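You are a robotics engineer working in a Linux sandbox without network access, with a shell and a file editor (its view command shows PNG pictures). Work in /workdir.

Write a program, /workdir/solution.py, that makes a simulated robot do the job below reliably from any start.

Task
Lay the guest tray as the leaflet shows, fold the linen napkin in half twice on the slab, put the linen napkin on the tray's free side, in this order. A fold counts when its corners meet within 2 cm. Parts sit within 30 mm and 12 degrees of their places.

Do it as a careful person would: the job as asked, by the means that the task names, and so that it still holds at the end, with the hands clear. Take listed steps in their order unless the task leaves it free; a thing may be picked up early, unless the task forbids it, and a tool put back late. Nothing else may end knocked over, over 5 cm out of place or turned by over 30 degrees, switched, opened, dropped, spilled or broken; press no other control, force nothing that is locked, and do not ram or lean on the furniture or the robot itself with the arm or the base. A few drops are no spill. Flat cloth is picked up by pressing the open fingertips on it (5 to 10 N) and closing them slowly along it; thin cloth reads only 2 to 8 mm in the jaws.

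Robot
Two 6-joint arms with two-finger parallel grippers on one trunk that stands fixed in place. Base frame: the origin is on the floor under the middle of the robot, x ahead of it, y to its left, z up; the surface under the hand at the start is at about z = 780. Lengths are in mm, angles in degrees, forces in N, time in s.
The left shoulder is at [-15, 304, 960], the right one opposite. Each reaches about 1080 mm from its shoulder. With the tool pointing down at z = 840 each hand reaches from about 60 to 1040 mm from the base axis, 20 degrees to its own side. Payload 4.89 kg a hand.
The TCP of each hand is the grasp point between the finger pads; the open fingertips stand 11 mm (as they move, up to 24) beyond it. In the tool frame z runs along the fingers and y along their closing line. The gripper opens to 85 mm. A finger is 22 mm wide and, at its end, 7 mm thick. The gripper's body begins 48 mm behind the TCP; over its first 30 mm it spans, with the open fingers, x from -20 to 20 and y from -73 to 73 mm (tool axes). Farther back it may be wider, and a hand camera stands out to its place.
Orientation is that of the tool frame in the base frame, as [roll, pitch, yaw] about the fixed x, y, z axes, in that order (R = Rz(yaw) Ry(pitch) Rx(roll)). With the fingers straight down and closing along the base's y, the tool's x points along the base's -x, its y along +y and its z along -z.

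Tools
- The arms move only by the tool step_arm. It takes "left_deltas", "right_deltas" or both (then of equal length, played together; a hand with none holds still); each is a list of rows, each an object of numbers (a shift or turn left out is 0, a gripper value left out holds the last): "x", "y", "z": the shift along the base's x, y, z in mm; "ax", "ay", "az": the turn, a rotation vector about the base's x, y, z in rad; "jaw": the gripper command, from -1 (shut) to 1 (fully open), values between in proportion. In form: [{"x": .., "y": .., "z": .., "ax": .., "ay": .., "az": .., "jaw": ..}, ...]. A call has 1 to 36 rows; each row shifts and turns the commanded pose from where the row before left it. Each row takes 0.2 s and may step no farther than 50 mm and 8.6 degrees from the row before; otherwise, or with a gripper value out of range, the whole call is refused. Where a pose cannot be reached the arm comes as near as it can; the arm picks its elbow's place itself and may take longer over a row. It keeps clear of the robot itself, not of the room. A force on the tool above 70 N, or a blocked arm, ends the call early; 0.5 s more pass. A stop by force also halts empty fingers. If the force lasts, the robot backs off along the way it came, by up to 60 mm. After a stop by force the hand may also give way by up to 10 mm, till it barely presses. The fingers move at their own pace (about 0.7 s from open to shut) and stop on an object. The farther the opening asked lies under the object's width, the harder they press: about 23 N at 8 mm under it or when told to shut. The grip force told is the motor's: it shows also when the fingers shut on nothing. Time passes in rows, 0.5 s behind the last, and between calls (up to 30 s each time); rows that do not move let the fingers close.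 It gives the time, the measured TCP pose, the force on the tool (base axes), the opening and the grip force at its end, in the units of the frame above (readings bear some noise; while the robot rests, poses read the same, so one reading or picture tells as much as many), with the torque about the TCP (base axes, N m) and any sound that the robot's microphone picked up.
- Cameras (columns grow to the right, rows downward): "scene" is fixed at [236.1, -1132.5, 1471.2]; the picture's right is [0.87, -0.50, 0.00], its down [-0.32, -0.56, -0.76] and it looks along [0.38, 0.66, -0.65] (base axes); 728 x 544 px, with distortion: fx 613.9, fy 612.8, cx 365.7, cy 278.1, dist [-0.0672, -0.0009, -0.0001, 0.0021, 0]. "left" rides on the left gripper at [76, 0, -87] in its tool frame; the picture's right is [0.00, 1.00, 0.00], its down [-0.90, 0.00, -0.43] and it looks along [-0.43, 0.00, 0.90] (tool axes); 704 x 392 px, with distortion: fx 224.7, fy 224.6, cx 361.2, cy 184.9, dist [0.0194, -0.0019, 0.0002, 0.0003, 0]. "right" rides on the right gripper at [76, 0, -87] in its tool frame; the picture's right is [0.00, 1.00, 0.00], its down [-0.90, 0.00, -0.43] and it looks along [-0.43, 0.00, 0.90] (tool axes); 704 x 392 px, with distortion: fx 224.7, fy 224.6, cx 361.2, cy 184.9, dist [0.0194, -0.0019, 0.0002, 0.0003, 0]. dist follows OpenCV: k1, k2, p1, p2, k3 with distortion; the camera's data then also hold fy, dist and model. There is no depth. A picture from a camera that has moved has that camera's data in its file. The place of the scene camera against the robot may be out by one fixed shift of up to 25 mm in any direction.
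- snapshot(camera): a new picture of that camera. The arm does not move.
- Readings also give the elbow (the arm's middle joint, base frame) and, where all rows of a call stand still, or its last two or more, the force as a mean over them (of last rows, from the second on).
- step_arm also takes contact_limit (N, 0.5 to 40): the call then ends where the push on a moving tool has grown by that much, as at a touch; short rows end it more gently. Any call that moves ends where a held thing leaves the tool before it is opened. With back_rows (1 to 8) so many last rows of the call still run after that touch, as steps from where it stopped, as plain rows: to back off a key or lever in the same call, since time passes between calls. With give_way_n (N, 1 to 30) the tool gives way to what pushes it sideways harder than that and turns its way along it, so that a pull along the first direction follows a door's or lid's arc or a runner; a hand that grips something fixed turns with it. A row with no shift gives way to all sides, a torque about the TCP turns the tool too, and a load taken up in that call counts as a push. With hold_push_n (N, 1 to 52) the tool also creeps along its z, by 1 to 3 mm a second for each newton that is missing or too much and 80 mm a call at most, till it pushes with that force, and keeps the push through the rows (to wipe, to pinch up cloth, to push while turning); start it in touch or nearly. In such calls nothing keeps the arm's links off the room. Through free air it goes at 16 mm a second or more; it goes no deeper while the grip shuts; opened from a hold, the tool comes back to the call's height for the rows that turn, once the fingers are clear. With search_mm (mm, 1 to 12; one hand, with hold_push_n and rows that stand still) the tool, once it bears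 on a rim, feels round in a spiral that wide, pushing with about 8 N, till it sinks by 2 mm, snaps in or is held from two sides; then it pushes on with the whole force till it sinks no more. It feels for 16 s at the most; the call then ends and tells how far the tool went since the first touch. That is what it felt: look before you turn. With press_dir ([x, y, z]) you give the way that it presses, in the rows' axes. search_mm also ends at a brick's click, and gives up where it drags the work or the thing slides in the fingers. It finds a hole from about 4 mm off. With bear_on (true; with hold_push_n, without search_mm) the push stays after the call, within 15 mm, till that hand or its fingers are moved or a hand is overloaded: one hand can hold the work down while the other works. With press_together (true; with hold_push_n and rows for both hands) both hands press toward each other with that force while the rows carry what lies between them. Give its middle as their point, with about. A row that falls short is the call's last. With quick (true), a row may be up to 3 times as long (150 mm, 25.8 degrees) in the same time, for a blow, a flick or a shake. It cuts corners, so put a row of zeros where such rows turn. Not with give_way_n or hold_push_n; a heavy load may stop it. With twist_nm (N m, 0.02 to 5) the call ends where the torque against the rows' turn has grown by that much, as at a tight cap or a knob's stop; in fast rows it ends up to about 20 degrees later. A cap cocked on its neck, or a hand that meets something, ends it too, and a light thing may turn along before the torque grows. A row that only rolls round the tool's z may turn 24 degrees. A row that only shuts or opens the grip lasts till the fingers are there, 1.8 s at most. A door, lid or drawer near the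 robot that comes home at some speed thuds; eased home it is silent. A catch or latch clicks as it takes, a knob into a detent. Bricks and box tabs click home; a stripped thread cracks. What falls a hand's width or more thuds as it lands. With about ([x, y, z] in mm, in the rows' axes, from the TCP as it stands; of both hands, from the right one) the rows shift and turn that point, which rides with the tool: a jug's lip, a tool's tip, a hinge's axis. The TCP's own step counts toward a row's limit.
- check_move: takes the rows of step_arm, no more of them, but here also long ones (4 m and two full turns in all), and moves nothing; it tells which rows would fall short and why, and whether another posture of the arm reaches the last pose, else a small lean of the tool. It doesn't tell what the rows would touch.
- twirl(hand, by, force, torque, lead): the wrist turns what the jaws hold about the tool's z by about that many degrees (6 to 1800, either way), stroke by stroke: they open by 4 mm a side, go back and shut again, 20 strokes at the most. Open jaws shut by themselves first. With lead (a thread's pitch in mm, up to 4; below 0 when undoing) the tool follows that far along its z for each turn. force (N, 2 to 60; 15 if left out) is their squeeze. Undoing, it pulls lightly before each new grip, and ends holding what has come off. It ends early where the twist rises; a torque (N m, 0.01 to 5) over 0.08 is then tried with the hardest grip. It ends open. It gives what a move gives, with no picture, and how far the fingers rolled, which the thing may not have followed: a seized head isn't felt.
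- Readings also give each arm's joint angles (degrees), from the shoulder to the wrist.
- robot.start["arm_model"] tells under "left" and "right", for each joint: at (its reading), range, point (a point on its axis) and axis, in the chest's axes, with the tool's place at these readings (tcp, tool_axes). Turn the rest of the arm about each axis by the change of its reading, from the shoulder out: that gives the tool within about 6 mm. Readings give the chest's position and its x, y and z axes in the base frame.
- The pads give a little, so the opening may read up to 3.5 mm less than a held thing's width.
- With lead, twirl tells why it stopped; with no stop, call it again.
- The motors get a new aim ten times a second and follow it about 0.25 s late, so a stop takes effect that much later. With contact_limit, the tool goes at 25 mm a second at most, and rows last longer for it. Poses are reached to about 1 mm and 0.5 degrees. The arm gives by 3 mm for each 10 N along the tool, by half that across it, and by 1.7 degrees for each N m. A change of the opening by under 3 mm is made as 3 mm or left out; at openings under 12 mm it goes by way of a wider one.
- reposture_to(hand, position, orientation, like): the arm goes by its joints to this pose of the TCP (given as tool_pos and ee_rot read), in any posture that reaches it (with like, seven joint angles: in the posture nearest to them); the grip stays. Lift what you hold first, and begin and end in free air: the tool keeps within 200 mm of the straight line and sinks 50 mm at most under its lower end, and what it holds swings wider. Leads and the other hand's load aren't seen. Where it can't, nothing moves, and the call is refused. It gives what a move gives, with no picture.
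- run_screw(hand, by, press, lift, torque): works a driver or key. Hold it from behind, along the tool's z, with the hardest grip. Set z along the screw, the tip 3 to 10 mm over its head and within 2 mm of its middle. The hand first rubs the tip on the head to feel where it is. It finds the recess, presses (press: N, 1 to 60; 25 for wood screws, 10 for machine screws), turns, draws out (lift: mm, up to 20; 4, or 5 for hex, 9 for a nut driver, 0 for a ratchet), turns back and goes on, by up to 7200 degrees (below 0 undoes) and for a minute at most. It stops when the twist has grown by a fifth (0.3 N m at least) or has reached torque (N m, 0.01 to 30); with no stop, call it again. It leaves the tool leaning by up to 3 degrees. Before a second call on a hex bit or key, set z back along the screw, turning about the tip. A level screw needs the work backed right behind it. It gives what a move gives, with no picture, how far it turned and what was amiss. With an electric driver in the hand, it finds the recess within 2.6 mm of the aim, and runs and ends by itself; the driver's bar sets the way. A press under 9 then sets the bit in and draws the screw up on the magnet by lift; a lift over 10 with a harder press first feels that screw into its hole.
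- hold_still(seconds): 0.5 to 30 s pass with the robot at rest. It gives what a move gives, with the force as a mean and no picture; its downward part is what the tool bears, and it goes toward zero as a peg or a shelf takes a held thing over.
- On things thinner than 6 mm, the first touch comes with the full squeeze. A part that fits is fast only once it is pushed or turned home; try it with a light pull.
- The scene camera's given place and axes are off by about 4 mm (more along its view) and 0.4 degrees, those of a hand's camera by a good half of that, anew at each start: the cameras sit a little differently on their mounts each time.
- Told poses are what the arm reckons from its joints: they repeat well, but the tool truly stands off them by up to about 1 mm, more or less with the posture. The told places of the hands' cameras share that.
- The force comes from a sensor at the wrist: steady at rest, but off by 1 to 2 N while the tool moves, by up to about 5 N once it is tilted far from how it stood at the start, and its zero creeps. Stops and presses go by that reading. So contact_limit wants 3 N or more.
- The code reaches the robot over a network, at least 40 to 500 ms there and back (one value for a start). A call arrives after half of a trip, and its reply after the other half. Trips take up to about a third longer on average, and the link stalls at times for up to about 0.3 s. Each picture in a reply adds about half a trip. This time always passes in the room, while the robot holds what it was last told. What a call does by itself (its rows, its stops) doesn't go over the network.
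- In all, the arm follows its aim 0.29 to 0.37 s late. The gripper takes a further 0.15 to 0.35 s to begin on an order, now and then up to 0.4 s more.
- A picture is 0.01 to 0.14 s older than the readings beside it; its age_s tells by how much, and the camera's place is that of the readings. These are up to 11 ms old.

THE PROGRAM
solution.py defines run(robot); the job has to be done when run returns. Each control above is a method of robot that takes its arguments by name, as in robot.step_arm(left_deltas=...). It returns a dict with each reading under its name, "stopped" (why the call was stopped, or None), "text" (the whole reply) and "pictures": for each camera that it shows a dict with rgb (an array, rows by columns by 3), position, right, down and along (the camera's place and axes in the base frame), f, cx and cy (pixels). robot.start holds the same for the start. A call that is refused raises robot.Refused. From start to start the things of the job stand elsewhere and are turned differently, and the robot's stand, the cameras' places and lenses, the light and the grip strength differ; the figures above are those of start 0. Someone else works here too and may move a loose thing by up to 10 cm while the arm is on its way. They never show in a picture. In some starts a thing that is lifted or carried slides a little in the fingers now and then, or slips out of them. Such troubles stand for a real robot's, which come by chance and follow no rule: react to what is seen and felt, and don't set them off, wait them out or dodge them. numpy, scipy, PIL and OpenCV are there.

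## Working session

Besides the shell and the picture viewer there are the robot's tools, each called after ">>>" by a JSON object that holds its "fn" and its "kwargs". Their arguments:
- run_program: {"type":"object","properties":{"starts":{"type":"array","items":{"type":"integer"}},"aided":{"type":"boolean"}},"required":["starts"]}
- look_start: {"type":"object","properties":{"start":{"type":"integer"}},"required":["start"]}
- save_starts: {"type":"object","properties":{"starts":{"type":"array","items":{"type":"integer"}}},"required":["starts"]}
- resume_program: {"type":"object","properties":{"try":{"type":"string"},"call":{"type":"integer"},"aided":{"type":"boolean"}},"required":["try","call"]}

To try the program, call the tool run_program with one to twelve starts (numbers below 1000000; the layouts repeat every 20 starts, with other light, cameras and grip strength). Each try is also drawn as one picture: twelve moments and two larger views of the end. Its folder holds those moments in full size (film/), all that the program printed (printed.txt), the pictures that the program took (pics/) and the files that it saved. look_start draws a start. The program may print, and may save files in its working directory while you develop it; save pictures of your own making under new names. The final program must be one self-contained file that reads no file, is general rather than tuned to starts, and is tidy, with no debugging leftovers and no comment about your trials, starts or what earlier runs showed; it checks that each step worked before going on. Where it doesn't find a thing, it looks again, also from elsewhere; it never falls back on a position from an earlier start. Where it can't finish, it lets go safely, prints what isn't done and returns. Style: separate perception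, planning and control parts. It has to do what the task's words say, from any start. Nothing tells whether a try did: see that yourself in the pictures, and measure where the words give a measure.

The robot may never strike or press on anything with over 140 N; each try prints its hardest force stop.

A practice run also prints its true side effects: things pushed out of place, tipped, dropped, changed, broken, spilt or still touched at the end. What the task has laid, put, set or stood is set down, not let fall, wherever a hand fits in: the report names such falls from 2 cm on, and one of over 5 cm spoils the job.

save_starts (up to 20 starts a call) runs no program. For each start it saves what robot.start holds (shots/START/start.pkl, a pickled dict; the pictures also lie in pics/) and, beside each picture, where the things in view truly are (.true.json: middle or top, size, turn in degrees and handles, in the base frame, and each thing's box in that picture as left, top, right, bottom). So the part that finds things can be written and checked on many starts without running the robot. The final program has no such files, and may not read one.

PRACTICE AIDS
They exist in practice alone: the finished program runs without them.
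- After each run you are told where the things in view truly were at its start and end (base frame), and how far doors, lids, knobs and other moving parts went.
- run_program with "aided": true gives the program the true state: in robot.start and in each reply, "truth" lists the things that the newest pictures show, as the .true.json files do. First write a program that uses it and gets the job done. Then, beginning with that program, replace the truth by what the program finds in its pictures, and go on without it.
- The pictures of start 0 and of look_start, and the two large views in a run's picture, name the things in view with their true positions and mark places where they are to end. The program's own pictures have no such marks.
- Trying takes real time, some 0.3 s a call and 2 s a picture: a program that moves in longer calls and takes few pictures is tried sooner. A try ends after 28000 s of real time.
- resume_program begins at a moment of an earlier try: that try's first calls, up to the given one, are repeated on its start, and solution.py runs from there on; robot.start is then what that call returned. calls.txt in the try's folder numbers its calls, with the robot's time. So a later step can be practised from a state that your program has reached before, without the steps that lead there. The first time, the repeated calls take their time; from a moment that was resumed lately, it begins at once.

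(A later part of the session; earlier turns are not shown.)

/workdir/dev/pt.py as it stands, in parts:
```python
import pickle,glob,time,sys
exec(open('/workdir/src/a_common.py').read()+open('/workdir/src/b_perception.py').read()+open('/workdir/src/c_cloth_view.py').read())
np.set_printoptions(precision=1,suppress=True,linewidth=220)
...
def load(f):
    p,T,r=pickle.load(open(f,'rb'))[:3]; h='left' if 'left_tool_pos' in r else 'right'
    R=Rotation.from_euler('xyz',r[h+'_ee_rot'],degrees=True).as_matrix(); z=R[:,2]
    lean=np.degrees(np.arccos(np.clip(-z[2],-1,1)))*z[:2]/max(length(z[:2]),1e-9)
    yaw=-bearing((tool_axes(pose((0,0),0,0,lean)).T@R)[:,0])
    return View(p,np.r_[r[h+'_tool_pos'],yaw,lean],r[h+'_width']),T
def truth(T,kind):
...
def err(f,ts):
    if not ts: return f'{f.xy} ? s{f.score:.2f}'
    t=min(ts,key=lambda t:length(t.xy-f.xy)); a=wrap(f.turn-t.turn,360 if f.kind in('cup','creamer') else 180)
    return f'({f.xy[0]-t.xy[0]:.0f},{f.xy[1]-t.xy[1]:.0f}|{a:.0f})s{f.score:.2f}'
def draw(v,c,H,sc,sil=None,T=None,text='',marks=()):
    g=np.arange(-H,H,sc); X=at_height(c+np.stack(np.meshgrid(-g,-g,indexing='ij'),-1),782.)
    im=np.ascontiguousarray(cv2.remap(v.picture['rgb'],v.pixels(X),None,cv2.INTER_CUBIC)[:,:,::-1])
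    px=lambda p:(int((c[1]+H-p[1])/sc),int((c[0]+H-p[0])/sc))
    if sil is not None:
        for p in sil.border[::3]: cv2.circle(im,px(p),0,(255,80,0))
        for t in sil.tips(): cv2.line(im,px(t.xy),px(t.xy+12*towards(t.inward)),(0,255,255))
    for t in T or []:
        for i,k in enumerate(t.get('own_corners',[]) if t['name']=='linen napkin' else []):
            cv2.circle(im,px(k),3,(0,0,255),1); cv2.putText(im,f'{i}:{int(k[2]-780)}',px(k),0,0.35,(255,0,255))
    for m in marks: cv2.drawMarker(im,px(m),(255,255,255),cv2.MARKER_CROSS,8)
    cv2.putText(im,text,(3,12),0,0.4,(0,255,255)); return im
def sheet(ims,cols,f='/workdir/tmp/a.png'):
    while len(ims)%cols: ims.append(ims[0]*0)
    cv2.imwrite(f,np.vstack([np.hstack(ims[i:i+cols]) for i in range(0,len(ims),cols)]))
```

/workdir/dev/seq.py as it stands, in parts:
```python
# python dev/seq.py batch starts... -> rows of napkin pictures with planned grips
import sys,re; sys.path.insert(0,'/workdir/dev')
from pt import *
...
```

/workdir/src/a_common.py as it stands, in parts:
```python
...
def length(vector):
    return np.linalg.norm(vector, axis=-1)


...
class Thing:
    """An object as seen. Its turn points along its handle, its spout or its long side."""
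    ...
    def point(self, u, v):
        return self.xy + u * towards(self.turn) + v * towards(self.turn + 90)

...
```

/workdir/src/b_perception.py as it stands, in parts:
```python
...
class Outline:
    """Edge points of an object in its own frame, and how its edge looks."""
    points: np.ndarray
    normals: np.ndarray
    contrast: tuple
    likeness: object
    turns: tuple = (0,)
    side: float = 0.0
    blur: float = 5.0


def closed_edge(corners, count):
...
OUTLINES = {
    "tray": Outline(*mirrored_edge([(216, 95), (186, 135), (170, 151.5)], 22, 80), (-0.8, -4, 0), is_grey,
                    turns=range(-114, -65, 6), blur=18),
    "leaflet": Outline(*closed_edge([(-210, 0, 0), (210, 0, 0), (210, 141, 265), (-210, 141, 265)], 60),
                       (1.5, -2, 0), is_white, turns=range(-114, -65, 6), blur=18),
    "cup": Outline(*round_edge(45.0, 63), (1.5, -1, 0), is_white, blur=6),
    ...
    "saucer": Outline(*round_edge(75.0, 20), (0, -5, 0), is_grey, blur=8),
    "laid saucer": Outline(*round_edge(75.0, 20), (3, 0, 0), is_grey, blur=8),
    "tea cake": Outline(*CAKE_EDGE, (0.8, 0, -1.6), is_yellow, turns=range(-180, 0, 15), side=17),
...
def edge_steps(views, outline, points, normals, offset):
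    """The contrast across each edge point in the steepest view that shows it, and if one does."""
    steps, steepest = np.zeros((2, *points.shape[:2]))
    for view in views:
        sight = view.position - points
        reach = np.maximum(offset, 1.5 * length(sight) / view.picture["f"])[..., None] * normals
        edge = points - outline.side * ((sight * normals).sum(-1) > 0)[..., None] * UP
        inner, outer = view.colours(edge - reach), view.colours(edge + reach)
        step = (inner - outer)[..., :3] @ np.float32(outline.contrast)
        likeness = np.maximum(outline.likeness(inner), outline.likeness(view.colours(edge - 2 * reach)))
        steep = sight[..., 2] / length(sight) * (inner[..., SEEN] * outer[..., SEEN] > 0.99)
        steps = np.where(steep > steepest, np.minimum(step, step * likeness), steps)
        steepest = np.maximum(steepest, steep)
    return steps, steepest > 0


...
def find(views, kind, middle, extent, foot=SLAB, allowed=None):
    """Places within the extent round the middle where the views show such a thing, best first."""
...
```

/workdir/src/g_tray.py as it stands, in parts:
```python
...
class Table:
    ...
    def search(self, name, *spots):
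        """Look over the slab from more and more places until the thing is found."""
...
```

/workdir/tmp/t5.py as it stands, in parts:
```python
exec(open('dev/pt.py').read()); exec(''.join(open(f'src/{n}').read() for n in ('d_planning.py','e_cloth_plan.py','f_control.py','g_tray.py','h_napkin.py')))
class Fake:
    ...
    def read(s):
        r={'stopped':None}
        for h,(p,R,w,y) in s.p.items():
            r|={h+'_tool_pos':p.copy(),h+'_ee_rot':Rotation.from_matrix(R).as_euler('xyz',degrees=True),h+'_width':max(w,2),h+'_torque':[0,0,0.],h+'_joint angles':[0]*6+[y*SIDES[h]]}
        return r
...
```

```bash
cd /workdir; cat dev/fold.py
```

```text
def lift_fold(b, mid, span, phi, end, phi1, side, splay=0, w=40, f=7, pitch=25, hands=HS, high=150, press=0, hang=115, custom=None):
    """end: where the crease is to lie; side: +1 travel along d2(phi1 - 90)"""
    def at(xy, z, ph, pit=(0, 0), w=0):
        g = two(xy, z, span, ph, splay, np.array(pit), w)
        if custom: g = {h: tip_pose(np.array(xy[:2]) + o * d2(ph), z, ph + dy, -sp * d2(ph) + np.array(pit), w) for h, (o, dy, sp) in custom.items()}
        return {h: g[h] for h in hands}
    g = at(mid, 780, phi, w=w)
    pinch3(b, g, w, f)
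    d = side * d2(phi1 - 90); s0 = np.array(end) - d * 150
    path = [at(mid, 781 + high, phi)] + [at(np.array(mid) + (s0 - 25 * d - mid) * t, 781 + high, phi + (phi1 - phi) * t) for t in (.33, .67, 1)]
    b.move({h: [p[h] for p in path] for h in hands}, step=25); nst(b, 'hang')
    print('w', [b.last[h + '_width'] for h in hands])
    path = [at(s0 + d * s, 781 + z * hang / 115, phi1, -d * pitch * l) for s, z, l in ((0, 117, 0), (50, 103, .1), (100, 68, .5), (135, 28, .9), (150, 5 + 7 * pitch / 40, 1))]
    if len(hands) == 2: print('room', np.min([room(p) for p in path], 0).round())
    b.move({h: [p[h] for p in path] for h in hands}, step=20); nst(b, 'laid')
    keep = {h: b.cmd[h].copy() for h in hands}
    b.grip(**{h: 30 for h in hands}); nst(b, 'open')
    path = [at(np.array(end), 815, phi1, -d * pitch), at(np.array(end), 860, phi1)]
    b.move({h: [p[h] for p in path] for h in hands}); nst(b, 'free')
    return keep
def spread_of(b):
    C = np.array(nap(b)['own_corners']); return np.linalg.norm(C[:, None] - C[None], axis=2).round()
def far(b, c, tag, h='left', height=300):
    o = 'right' if h == 'left' else 'left'
    b.go(o, P((420, -100 if o == 'right' else 550), 1000, b.cmd[o][3]))
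    b.go(h, atz(b.cmd[h], 950), b.over(c, height, 0, 0.2), w=85)
    p, T = b.snap(h, tag); b.last['truth'] = T; nst(b, tag)
def wide_pinch(b, mid, span, phi, splay, w=82, f=9, rate=4):
    both(b, {h: atz(b.cmd[h], max(b.cmd[h][2], 880)) for h in HS}, two(mid, 870, span + 40, phi, splay, w=w), two(mid, 835, span, phi, splay, w=w), two(mid, 785, span, phi, splay, w=w), step=[40, 40, 40, 20], jaws={h: w for h in HS})
    ws = [w] * 5 + list(np.arange(w - rate, 13, -rate)) + [0] * 5
    b.last = b.r.step_arm(**{h + '_deltas': [{'jaw': jaw(x)} for x in ws] for h in HS}, hold_push_n=f)
    for h in HS: b.cmd[h] = up(b.meas(h), -0.3 * f)
    b.move({h: [up(b.cmd[h], 2)] * 4 for h in HS}, jaws={h: 0 for h in HS})
    print('pinched', b.last['clock'], [(b.last[h + '_width'], b.last[h + '_grip_force']) for h in HS]); nst(b, 'pinched')
def hang_lay(b, mid, span, phi, splay, end, phi1, side, pitch, hang=100, z0=781, high=150, low=5):
    d = side * d2(phi1 - 90); s0 = np.array(end) - d * 1.28 * hang
    path = [two(mid, 781 + high, span, phi, splay)] + [two(np.array(mid) + (s0 - 15 * d - mid) * t, 781 + high, span, phi + (phi1 - phi) * t, splay) for t in (.33, .67, 1)]
    r = np.min([room(p) for p in path], 0)
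    both(b, *path, step=25); nst(b, 'hang')
    path = [two(s0 + d * s * hang, z0 + z * hang + (low + 7 * pitch / 40) * (l == 1), span, phi1, splay, -d * pitch * l) for s, z, l in ((0, 1.02, 0), (.43, .9, .1), (.87, .59, .5), (1.17, .25, .9), (1.28, 0, 1))]
    print('room', r.round(), np.min([room(p) for p in path], 0).round(), [b.last[h + '_width'] for h in HS])
    both(b, *path, step=20); nst(b, 'laid')
    b.grip(left=26, right=26); nst(b, 'open')
    both(b, two(np.array(end) + d * 30 * np.tan(np.radians(pitch)), z0 + 45, span, phi1, splay, -d * pitch), two(np.array(end) + d * 30 * np.tan(np.radians(pitch)), 900, span + 40, phi1, splay)); nst(b, 'free')
def one_pinch(b, h, xy, yaw, w, f=9, rate=4):
    p = tip_pose(xy, 785, yaw, w=w)
    b.go(h, atz(b.cmd[h], max(b.cmd[h][2], 880)), atz(p, 880), p, step=[40, 40, 20], w=w)
    ws = [w] * 5 + list(np.arange(w - rate, 13, -rate)) + [0] * 5
    b.last = b.r.step_arm(**{h + '_deltas': [{'jaw': jaw(x)} for x in ws]}, hold_push_n=f)
    b.cmd[h] = up(b.meas(h), -0.3 * f)
    b.go(h, *[up(b.cmd[h], 3)] * 4, w=0)
    print('pinched', b.last['clock'], b.last[h + '_width'], b.last[h + '_grip_force']); nst(b, 'pinched')
def cone_lay(b, h, xy, yaw, crest, end, turn, d, tilt, hang=160, z0=781, pitch=15, extra=0):
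    """crest: direction from the pinch along the new crease"""
    s0 = np.array(end) - d * (1.4 * hang + extra); c1 = d2(crest + turn)
    b.go(h, tip_pose(xy, 840, yaw, -d2(crest) * tilt * .3), tip_pose(xy + d2(crest) * 50, 920, yaw, -d2(crest) * tilt * .8), tip_pose(xy + d2(crest) * 60, 781 + hang + 45, yaw, -d2(crest) * tilt),
         tip_pose(s0 - 15 * d, 781 + hang + 45, yaw + turn, -c1 * tilt), step=25)
    nst(b, 'hang'); print(b.cmd[h].round(), b.last[h + '_width'])
    path = []
    for s, z, l in ((0, 1.02, 0), (.45, .92, .1), (.9, .62, .5), (1.25, .25, .9), (1.4, 0.06, 1)):
        path.append(tip_pose(s0 + d * (s * hang + extra * min(1, s / .9)), z0 + z * hang, yaw + turn + tilt * l * np.sign(np.cross(np.r_[c1, 0], np.r_[-d, 0])[2]), -c1 * tilt * (1 - l) - d * pitch * l))
    print('reach', min(arm_shape(h, p)[1] for p in path))
    b.go(h, *path, step=20); nst(b, 'laid')
    b.grip(**{h: 26}); b.go(h, up(b.cmd[h], 40), atz(b.cmd[h], 900)); nst(b, 'free')
def pose_from(tip, z, x, ref):
    z = z / np.linalg.norm(z); R = np.c_[x, np.cross(z, x), z]
    lean = np.degrees(np.arccos(np.clip(-z[2], -1, 1))) * z[:2] / max(np.linalg.norm(z[:2]), 1e-9)
    Y = rot(P((0, 0), 0, 0, lean)).T @ R
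    return np.r_[tip - 24 * z, ref + wrap(-ang(Y[:2, 0]) - ref), lean]
def pair3(right_tip, e, z0, span, splay, phi):
    c, s = np.cos(np.radians(splay)), np.sin(np.radians(splay))
    return {'left': pose_from(right_tip + span * e, z0 * c - e * s, e * c + z0 * s, phi - 180), 'right': pose_from(right_tip, z0 * c + e * s, -e * c + z0 * s, phi)}
def d3(a): return np.r_[d2(a), 0]
def tilt_paths(K, span, phi, splay, tau, side, depth=92, pitch=25, drag=28, z0=781):
    """left hand at the spine; K: where the corners come together"""
    T = d3(phi); d = side * d3(phi - 90); K = np.r_[K[:2], z0]; t = np.radians(tau)
    lift = []
    for u in (0.06, .2, .4, .6, .8, 1):
        a = t * min(1, 1.5 * u); e = np.cos(a) * T + np.sin(a) * UP; g = np.sin(a) * T - np.cos(a) * UP
        lift.append(pair3(K + 15 * e - depth * u * g + UP * 25 * u, e, g, span, splay, phi))
    lay = []
    for th, s in ((0, -.3), (0, 0), (22, .25), (45, .5), (65, .7), (80, .88), (90, 1)):
        U = np.sin(np.radians(th)) * d + np.cos(np.radians(th)) * UP
        e = np.cos(t) * T + np.sin(t) * U; g = np.sin(t) * T - np.cos(t) * U
        low = -UP + e * e[2]; low /= np.linalg.norm(low)
        z = low + (g - low) * (pitch / 80); z /= np.linalg.norm(z)
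        lay.append(pair3(K + d * drag * s + 15 * e - depth * g + UP * (25 if s < 0 else 2 + (3 + 7 * pitch / 40) * th / 90), e, z, span, splay, phi))
    return lift, lay
def retreat(b, hs, dist=45):
    b.move({h: [np.r_[b.cmd[h][:3] - rot(b.cmd[h])[:, 2] * dist, b.cmd[h][3:]], np.r_[b.cmd[h][:3] - rot(b.cmd[h])[:, 2] * dist * 2.2, b.cmd[h][3:]]] for h in hs})
```

```bash
cd /workdir; cat > tmp/t9.py <<'E'
import re,glob,numpy as np,ast
exec(open('src/a_common.py').read())
np.set_printoptions(precision=0,suppress=True,linewidth=220)
import sys
for f in sorted(glob.glob(f'runs/{sys.argv[1]}_start*/log.txt')):
    for l in open(f):
        m=re.search(r'seen (\d+) area ([\d.]+) \w+ rect \[(.*?)\] (\S+) \[(.*?)\] gaps \[(.*?)\] (\[\[.*\]\])',l)
        if m and float(m[2])>.85:
            xy=np.array(m[3].split(),float); t=float(m[4]); h=np.array(m[5].split(),float)/2; g=np.array(m[6].split(),float); C=np.array(ast.literal_eval(m[7]))
            b=Thing('n',xy,t); K=np.array([b.point(*(h*s)) for s in ((1,1),(-1,1),(-1,-1),(1,-1))])
            out=[]
            for k,gg in zip(K,g):
                i=length(C[:,:2]-k).argmin(); out.append(f'g{gg:.0f}:d{length(C[i,:2]-k):.0f}z{C[i,2]-781}')
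            print(f[9:16],l[:6],m[2],2*h,out)
E
python tmp/t9.py 044
```

```text
start40 [161]  0.99 [268. 264.] ['g2:d3z4', 'g-0:d5z0', 'g12:d10z0', 'g18:d30z0']
start40 [165]  0.99 [267. 264.] ['g2:d2z4', 'g0:d6z0', 'g12:d9z0', 'g18:d31z0']
start40 [171]  0.99 [267. 264.] ['g2:d1z4', 'g1:d6z0', 'g12:d8z0', 'g18:d31z0']
start41 [236]  0.94 [263. 255.] ['g26:d16z0', 'g7:d4z0', 'g5:d5z0', 'g13:d16z0']
start41 [289]  0.98 [265. 265.] ['g27:d51z0', 'g4:d2z0', 'g13:d14z0', 'g4:d12z14']
start41 [322]  0.96 [266. 260.] ['g36:d62z0', 'g4:d3z0', 'g16:d15z0', 'g6:d12z11']
start42 [190]  1.00 [270. 262.] ['g11:d6z0', 'g2:d2z3', 'g1:d9z1', 'g18:d17z0']
start42 [194]  0.99 [269. 261.] ['g9:d6z0', 'g0:d3z3', 'g0:d11z1', 'g18:d17z0']
start42 [200]  0.99 [269. 262.] ['g10:d7z0', 'g1:d1z3', 'g2:d12z1', 'g18:d15z0']
start44 [195]  1.01 [270. 265.] ['g2:d1z4', 'g1:d4z1', 'g11:d16z0', 'g13:d24z0']
start44 [199]  1.01 [269. 265.] ['g1:d2z4', 'g1:d3z1', 'g11:d16z0', 'g12:d24z0']
start44 [206]  1.01 [270. 265.] ['g0:d1z4', 'g1:d4z1', 'g11:d16z0', 'g12:d25z0']
start47 [218]  0.97 [270. 252.] ['g6:d8z3', 'g4:d7z2', 'g13:d18z0', 'g6:d19z0']
start47 [222]  0.97 [270. 252.] ['g6:d7z3', 'g3:d5z2', 'g13:d19z0', 'g6:d19z0']
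start47 [228]  0.97 [270. 252.] ['g7:d8z3', 'g4:d6z2', 'g12:d19z0', 'g6:d18z0']
start51 [168]  1.04 [272. 271.] ['g2:d3z0', 'g2:d2z1', 'g23:d24z0', 'g16:d14z0']
start51 [172]  1.03 [271. 270.] ['g15:d14z0', 'g3:d3z0', 'g1:d3z1', 'g22:d23z0']
start51 [178]  1.03 [272. 271.] ['g2:d2z0', 'g2:d2z1', 'g24:d24z0', 'g17:d15z0']
```

```bash
cd /workdir; cat > dev/big.py <<'E'
# python dev/big.py cols half scale run:picno ... 
import sys; sys.path.insert(0,'/workdir/dev')
from pt import *
ims=[]
for a in sys.argv[4:]:
    d,n=a.split(':'); f=glob.glob(f'/workdir/runs/{d.replace("s","_start")}/p{int(n):03d}_*.pkl')[0]
    v,T=load(f); nap=[t for t in T if t['name']=='linen napkin']; c=np.array(nap[0]['centre'][:2])
    ims.append(draw(v,c,int(sys.argv[2]),float(sys.argv[3]),None,T,a))
sheet(ims,int(sys.argv[1]))
E
for s in 40 42 44 47 51; do grep -h "DRAPE\|seen\|laid\|free" runs/044_start$s/log.txt | grep -B4 -m1 "area \(0.9[7-9]\|1.0\)" | cut -c1-210; echo; done
```

```text
[121]   seen 13 area 0.81 True rect [573.4  32.2] 70.7 [237.2 230.7] gaps [  3.5  63.3 -12.4   9.6] [[564, 6, 781], [654, -131, 781], [726, 95, 781], [468, 188, 784]]
[121] DRAPE spread {'right': [637.0, -109.0, 37.0], 'left': [699.0, 86.0, -73.0]} tail 162 end [732.4  61.1] head 0 hang 235 room [12.   9.6]
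[150]   laid True [2.0, 1.7] [[489, -73, 781], [737, -47, 781], [717, 171, 780], [493, 201, 785]]
[157]   free [[508, -50, 781], [777, -46, 781], [754, 208, 781], [521, 224, 785]]
[161]   seen 14 area 0.99 True rect [647.3  83.2] 88.0 [267.7 263.8] gaps [ 1.7 -0.2 11.5 17.9] [[508, -50, 781], [777, -46, 781], [754, 208, 781], [521, 224, 785]]

[148]   seen 18 area 0.63 True rect [520.8  89.1] 59.6 [164.  163.3] gaps [ -9.7  31.  -21.1 -18.5] [[552, 44, 781], [507, -93, 781], [662, 129, 781], [409, 231, 781]]
[148] DRAPE spread {'right': [509.0, -60.0, -7.0], 'left': [629.0, 115.0, -73.0]} tail 144 end [673.8 113.3] head 0 hang 235 room [20.  17.5]
[180]   laid False [2.0, 0.8] [[444, -44, 782], [676, 2, 781], [681, 225, 785], [427, 229, 784]]
[184]   free [[443, -44, 782], [696, -14, 781], [694, 237, 781], [427, 229, 784]]
[190]   seen 19 area 1.00 True rect [569.8 104. ] 3.3 [270.1 262.1] gaps [10.9  1.8  1.3 18.2] [[443, -44, 782], [696, -14, 781], [694, 237, 781], [427, 229, 784]]

[145]   seen 13 area 0.58 True rect [573.3 138.4] 102.5 [198.2 148.2] gaps [-5.3  5.6 15.1 24.2] [[597, 62, 781], [664, 1, 788], [697, 147, 781], [466, 279, 781]]
[145] DRAPE spread {'right': [637.0, 16.0, 61.0], 'left': [663.0, 151.0, -97.0]} tail 168 end [736.  148.4] head 0 hang 235 room [16.5 13.4]
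[182]   laid True [2.0, 1.6] [[498, 1, 782], [737, 40, 781], [735, 250, 780], [496, 273, 785]]
[190]   free [[511, -3, 782], [785, 20, 781], [753, 260, 781], [506, 271, 785]]
[195]   seen 14 area 1.01 True rect [642.  137.9] 91.2 [269.6 265.3] gaps [ 1.6  1.3 11.1 12.6] [[511, -3, 782], [785, 20, 781], [753, 260, 781], [506, 271, 785]]

[162]   seen 24 area 0.46 True rect [535.  197.6] 145.1 [182.1 113.8] gaps [ 25.7 -19.    0.7  -6.9] [[546, 180, 781], [631, 51, 800], [650, 184, 781], [419, 324, 781]]
[162] DRAPE spread {'right': [612.0, 55.0, 59.0], 'left': [622.0, 186.0, -91.0]} tail 175 end [686.5 198.1] head 0 hang 235 room [12.5  9.8]
[206]   laid True [2.4, 2.0] [[466, 54, 783], [694, 93, 800], [685, 306, 782], [450, 322, 785]]
[213]   free [[468, 54, 783], [708, 86, 781], [723, 331, 781], [451, 324, 784]]
[218]   seen 25 area 0.97 True rect [586.5 200.9] 92.3 [270.5 252.3] gaps [ 6.2  4.1 13.1  5.9] [[468, 54, 783], [708, 86, 781], [723, 331, 781], [451, 324, 784]]

[135]   seen 14 area 0.73 True rect [511.1 165. ] 145.6 [180.9 179.2] gaps [ 38.8 -23.7 -13.5  -3.5] [[544, 201, 781], [497, -28, 781], [661, 189, 781], [425, 330, 781]]
[135] DRAPE spread {'right': [498.0, -3.0, -9.0], 'left': [635.0, 180.0, -77.0]} tail 142 end [673.8 199.3] head 0 hang 235 room [6.4 3.7]
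[159]   laid False [1.9, 0.8] [[432, 45, 782], [679, 94, 781], [668, 305, 786], [418, 321, 781]]
[162]   free [[432, 45, 782], [689, 82, 781], [678, 321, 781], [418, 320, 781]]
[168]   seen 15 area 1.04 True rect [558.5 189.6] 93.1 [271.7 271.4] gaps [ 1.9  1.5 23.2 15.8] [[432, 45, 782], [689, 82, 781], [678, 321, 781], [418, 320, 781]]
```

```bash
cd /workdir; python dev/big.py 3 165 0.6 044s40:14 044s42:19 044s44:14 044s47:25 044s51:15 044s40:13
```

```text
(no output)
```

View /workdir/tmp/a.png

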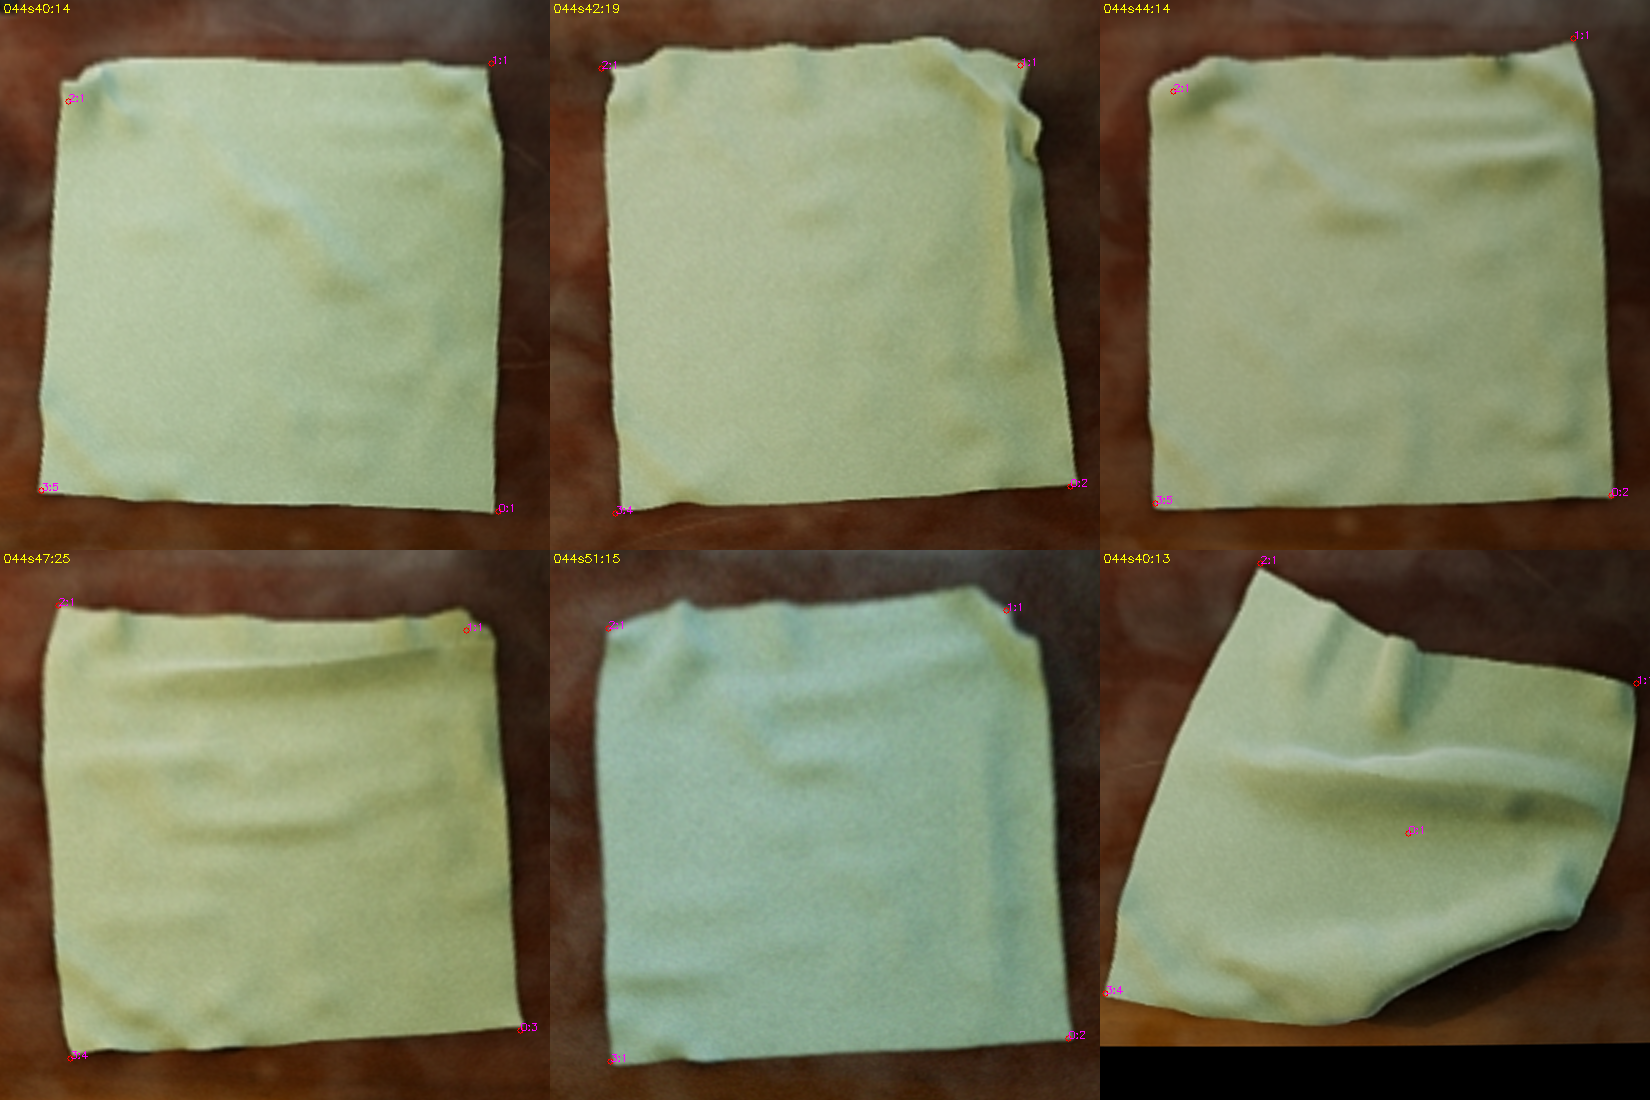

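```bash
cd /workdir
python - <<'E'
import re
def sub(f,a,b,n=1):
    s=open(f).read(); assert a in s,(f,a); open(f,'w').write(s.replace(a,b,n))
B='src/b_perception.py'
sub(B,"    blur: float = 5.0\n","    blur: float = 5.0\n    either_way: bool = False\n")
sub(B,"(3, 0, 0), is_grey, blur=8)","(4, 0, 0), is_grey, blur=8, either_way=True)")
sub(B,"        likeness = np.maximum(","        step = abs(step) if outline.either_way else step\n        likeness = np.maximum(")
E
cat > tmp/t8.py <<'E'
exec(open('dev/pt.py').read())
for b in ('043','044'):
  for s in range(40,52):
    f=sorted(glob.glob(f'runs/{b}_start{s}/p*_saucer.pkl')); f=[x for x in f if 'carry' not in x]
    if not f: continue
    v,T=load(f[-1] if b=='043' else f[0]); t=truth(T,'saucer')[0]
    out=[]
    for c,e in (((3,0,0),False),((3,0,0),True),((5,0,0),True)):
        OUTLINES['laid saucer']=replace(OUTLINES['laid saucer'],contrast=c,either_way=e)
        r=find([v],'saucer',t.xy+(3,-4),125,783.); out.append(' '.join(err(x,[t]) for x in r[:2]))
    print(b,s,' | '.join(out))
E
python tmp/t8.py
```

```text
043 40 (2,-0|4)s0.62 (113,-60|4)s0.22 | (2,-1|4)s0.77 (-3,95|4)s0.36 | (-22,40|4)s0.49 (31,-28|4)s0.42
043 41 (2,-5|-51)s0.66 (-6,132|-51)s0.31 | (2,-6|-51)s0.74 (119,47|-51)s0.34 | (2,-6|-51)s0.76 (112,-61|-51)s0.40
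043 42 (1,-2|-86)s0.56 (115,65|-86)s0.27 | (2,-1|-86)s0.74 (124,-36|-86)s0.35 | (-19,8|-86)s0.46 (123,-87|-86)s0.39
043 43 (1,0|-88)s0.58 (109,-52|-88)s0.30 | (1,0|-88)s0.70 (127,-31|-88)s0.34 | (121,-51|-88)s0.40 (-8,138|-88)s0.36
043 44 (-3,-3|-76)s0.65 (30,112|-76)s0.24 | (-3,-3|-76)s0.79 (138,-50|-76)s0.36 | (-3,-3|-76)s0.80 (8,104|-76)s0.40
043 45 (2,-1|-66)s0.58 (12,137|-66)s0.29 | (2,-1|-66)s0.75 (12,101|-66)s0.35 | (2,-1|-66)s0.77 (12,101|-66)s0.48
043 46 (-0,-1|80)s0.60 (1,143|80)s0.30 | (1,-0|80)s0.66 (137,66|80)s0.39 | (1,-0|80)s0.67 (-5,109|80)s0.46
043 47 (2,1|13)s0.58 (11,133|13)s0.31 | (29,52|13)s0.39 (37,-30|13)s0.36 | (37,-31|13)s0.39 (7,104|13)s0.37
043 48 (-2,-1|-28)s0.69 (90,-56|-28)s0.32 | (130,-63|-28)s0.37 (122,18|-28)s0.28 | (120,-66|-28)s0.46 (124,0|-28)s0.40
043 49 (-1,0|-81)s0.62 (88,-53|-81)s0.29 | (-1,0|-81)s0.81 (28,87|-81)s0.44 | (-1,0|-81)s0.81 (34,92|-81)s0.36
043 50 (-1,-0|89)s0.62 (92,-61|89)s0.27 | (-1,-0|89)s0.72 (112,-57|89)s0.35 | (-1,-0|89)s0.76 (121,-41|89)s0.37
043 51 (2,-0|4)s0.66 (105,-55|4)s0.28 | (2,-0|4)s0.78 (113,100|4)s0.37 | (2,-0|4)s0.78 (121,58|4)s0.43
044 40 (-39,-25|5)s0.30 (105,58|5)s0.30 | (2,-0|5)s0.80 (113,86|5)s0.43 | (2,-0|5)s0.80 (129,101|5)s0.45
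044 41 (-0,-6|-50)s0.55 (103,-57|-50)s0.24 | (113,40|-50)s0.32 (-5,-32|-50)s0.30 | (7,91|-50)s0.40 (112,40|-50)s0.38
044 42 (-49,-27|-86)s0.27 (102,65|-86)s0.24 | (2,-1|-86)s0.83 (128,-20|-86)s0.34 | (2,-1|-86)s0.83 (95,108|-86)s0.45
044 43 (100,-63|-88)s0.30 (-37,-23|-88)s0.25 | (1,-0|-88)s0.69 (122,-60|-88)s0.38 | (1,-0|-88)s0.71 (127,-1|-88)s0.50
044 44 (-5,-4|-76)s0.52 (101,67|-76)s0.23 | (11,102|-76)s0.34 (-15,-31|-76)s0.32 | (-1,97|-76)s0.43 (124,19|-76)s0.38
044 45 (0,133|-66)s0.32 (108,56|-66)s0.30 | (3,-1|-66)s0.70 (97,-63|-66)s0.30 | (3,-1|-66)s0.71 (19,86|-66)s0.43
044 46 (-1,1|85)s0.70 (140,43|85)s0.19 | (-2,1|85)s0.80 (-4,-146|85)s0.36 | (-2,1|85)s0.80 (-79,-92|85)s0.36
044 47 (113,-88|13)s0.29 (-37,-24|13)s0.28 | (2,0|13)s0.78 (135,58|13)s0.35 | (2,0|13)s0.81 (136,57|13)s0.44
044 48 (102,61|-28)s0.33 (99,-61|-28)s0.25 | (-2,-2|-28)s0.86 (106,43|-28)s0.35 | (-2,-2|-28)s0.87 (106,43|-28)s0.43
044 49 (95,-55|-83)s0.31 (97,54|-83)s0.21 | (-2,0|-83)s0.74 (113,55|-83)s0.34 | (-2,0|-83)s0.74 (113,55|-83)s0.40
044 50 (-4,0|89)s0.58 (105,62|89)s0.26 | (-1,1|89)s0.76 (98,30|89)s0.34 | (-1,1|89)s0.77 (98,30|89)s0.39
044 51 (-1,-0|8)s0.53 (104,-68|8)s0.25 | (2,0|8)s0.67 (2,128|8)s0.37 | (2,0|8)s0.68 (2,129|8)s0.51
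```

```bash
cd /workdir; sed -i "s/for c,e in .*/for c,e in (((3,0,0),5),((3,0,0),4),((4,0,0),3)):/; s/either_way=e)/blur=e)/" tmp/t8.py; time python tmp/t8.py
```

```text
043 40 (2,-1|4)s0.80 (123,-35|4)s0.42 | (2,-1|4)s0.80 (124,-36|4)s0.48 | (2,-1|4)s0.81 (4,109|4)s0.51
043 41 (2,-6|-51)s0.77 (120,47|-51)s0.42 | (2,-6|-51)s0.79 (110,-60|-51)s0.46 | (2,-6|-51)s0.81 (47,112|-51)s0.47
043 42 (2,-1|-86)s0.77 (125,-39|-86)s0.48 | (2,-1|-86)s0.78 (123,-36|-86)s0.44 | (2,-1|-86)s0.78 (-26,117|-86)s0.59
043 43 (1,1|-88)s0.72 (126,-31|-88)s0.39 | (1,1|-88)s0.73 (116,91|-88)s0.40 | (1,1|-88)s0.75 (2,110|-88)s0.50
043 44 (-3,-3|-76)s0.81 (129,-45|-76)s0.47 | (-3,-3|-76)s0.87 (121,19|-76)s0.46 | (-4,-3|-76)s0.88 (13,117|-76)s0.54
043 45 (2,-1|-66)s0.77 (109,-59|-66)s0.48 | (2,-1|-66)s0.78 (109,-60|-66)s0.45 | (2,-1|-66)s0.80 (57,117|-66)s0.54
043 46 (1,-0|80)s0.73 (120,-37|80)s0.45 | (-1,-1|80)s0.60 (45,118|80)s0.41 | (-1,-1|80)s0.63 (45,118|80)s0.51
043 47 (2,0|13)s0.76 (128,-49|13)s0.46 | (2,0|13)s0.78 (50,113|13)s0.46 | (2,0|13)s0.79 (129,-49|13)s0.49
043 48 (-2,-1|-28)s0.80 (113,30|-28)s0.36 | (-2,-1|-28)s0.83 (91,-55|-28)s0.36 | (-2,-1|-28)s0.84 (9,106|-28)s0.50
043 49 (-1,1|-81)s0.79 (-2,99|-81)s0.48 | (-1,0|-81)s0.77 (121,-34|-81)s0.47 | (-1,0|-81)s0.77 (52,108|-81)s0.56
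043 50 (-1,-0|89)s0.73 (139,-58|89)s0.44 | (-0,0|89)s0.74 (132,-53|89)s0.42 | (-0,0|89)s0.76 (10,106|89)s0.54
043 51 (2,-0|4)s0.78 (120,54|4)s0.46 | (2,-0|4)s0.80 (126,28|4)s0.52 | (2,-0|4)s0.81 (130,-36|4)s0.47
044 40 (2,-0|5)s0.80 (100,84|5)s0.43 | (2,-0|5)s0.80 (113,87|5)s0.45 | (2,-0|5)s0.80 (130,20|5)s0.46
044 41 (1,-6|-50)s0.73 (127,26|-50)s0.32 | (1,-6|-50)s0.74 (109,38|-50)s0.38 | (1,-6|-50)s0.77 (-3,100|-50)s0.53
044 42 (2,-1|-86)s0.83 (128,-20|-86)s0.36 | (2,-1|-86)s0.83 (46,119|-86)s0.44 | (2,-1|-86)s0.83 (46,119|-86)s0.51
044 43 (1,0|-88)s0.78 (132,58|-88)s0.42 | (1,0|-88)s0.78 (-2,105|-88)s0.48 | (1,0|-88)s0.78 (121,81|-88)s0.50
044 44 (-4,-4|-76)s0.73 (104,-64|-76)s0.34 | (-4,-4|-76)s0.67 (-4,94|-76)s0.44 | (-5,-4|-76)s0.65 (-3,113|-76)s0.45
044 45 (3,-1|-66)s0.73 (-3,91|-66)s0.44 | (3,-1|-66)s0.75 (-3,91|-66)s0.44 | (3,-1|-66)s0.76 (-3,91|-66)s0.49
044 46 (-2,1|85)s0.80 (-80,-92|85)s0.34 | (-2,1|85)s0.80 (-105,-62|85)s0.27 | (-2,1|85)s0.80 (7,-130|85)s0.42
044 47 (2,0|13)s0.77 (113,-98|13)s0.44 | (2,0|13)s0.78 (125,27|13)s0.43 | (2,0|13)s0.80 (-4,94|13)s0.56
044 48 (-2,-2|-28)s0.84 (130,55|-28)s0.40 | (-2,-1|-28)s0.86 (-1,88|-28)s0.42 | (-2,-1|-28)s0.87 (44,117|-28)s0.54
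044 49 (-2,0|-83)s0.79 (121,-24|-83)s0.38 | (-2,0|-83)s0.77 (124,30|-83)s0.44 | (-2,0|-83)s0.78 (-20,114|-83)s0.54
044 50 (-1,1|89)s0.77 (99,28|89)s0.37 | (-1,1|89)s0.76 (-26,116|89)s0.46 | (-1,1|89)s0.77 (-26,116|89)s0.54
044 51 (2,0|8)s0.67 (33,131|8)s0.46 | (2,0|8)s0.69 (123,41|8)s0.50 | (2,0|8)s0.71 (120,48|8)s0.54
real	0m6.034s
user	0m5.464s
sys	0m0.883s
```

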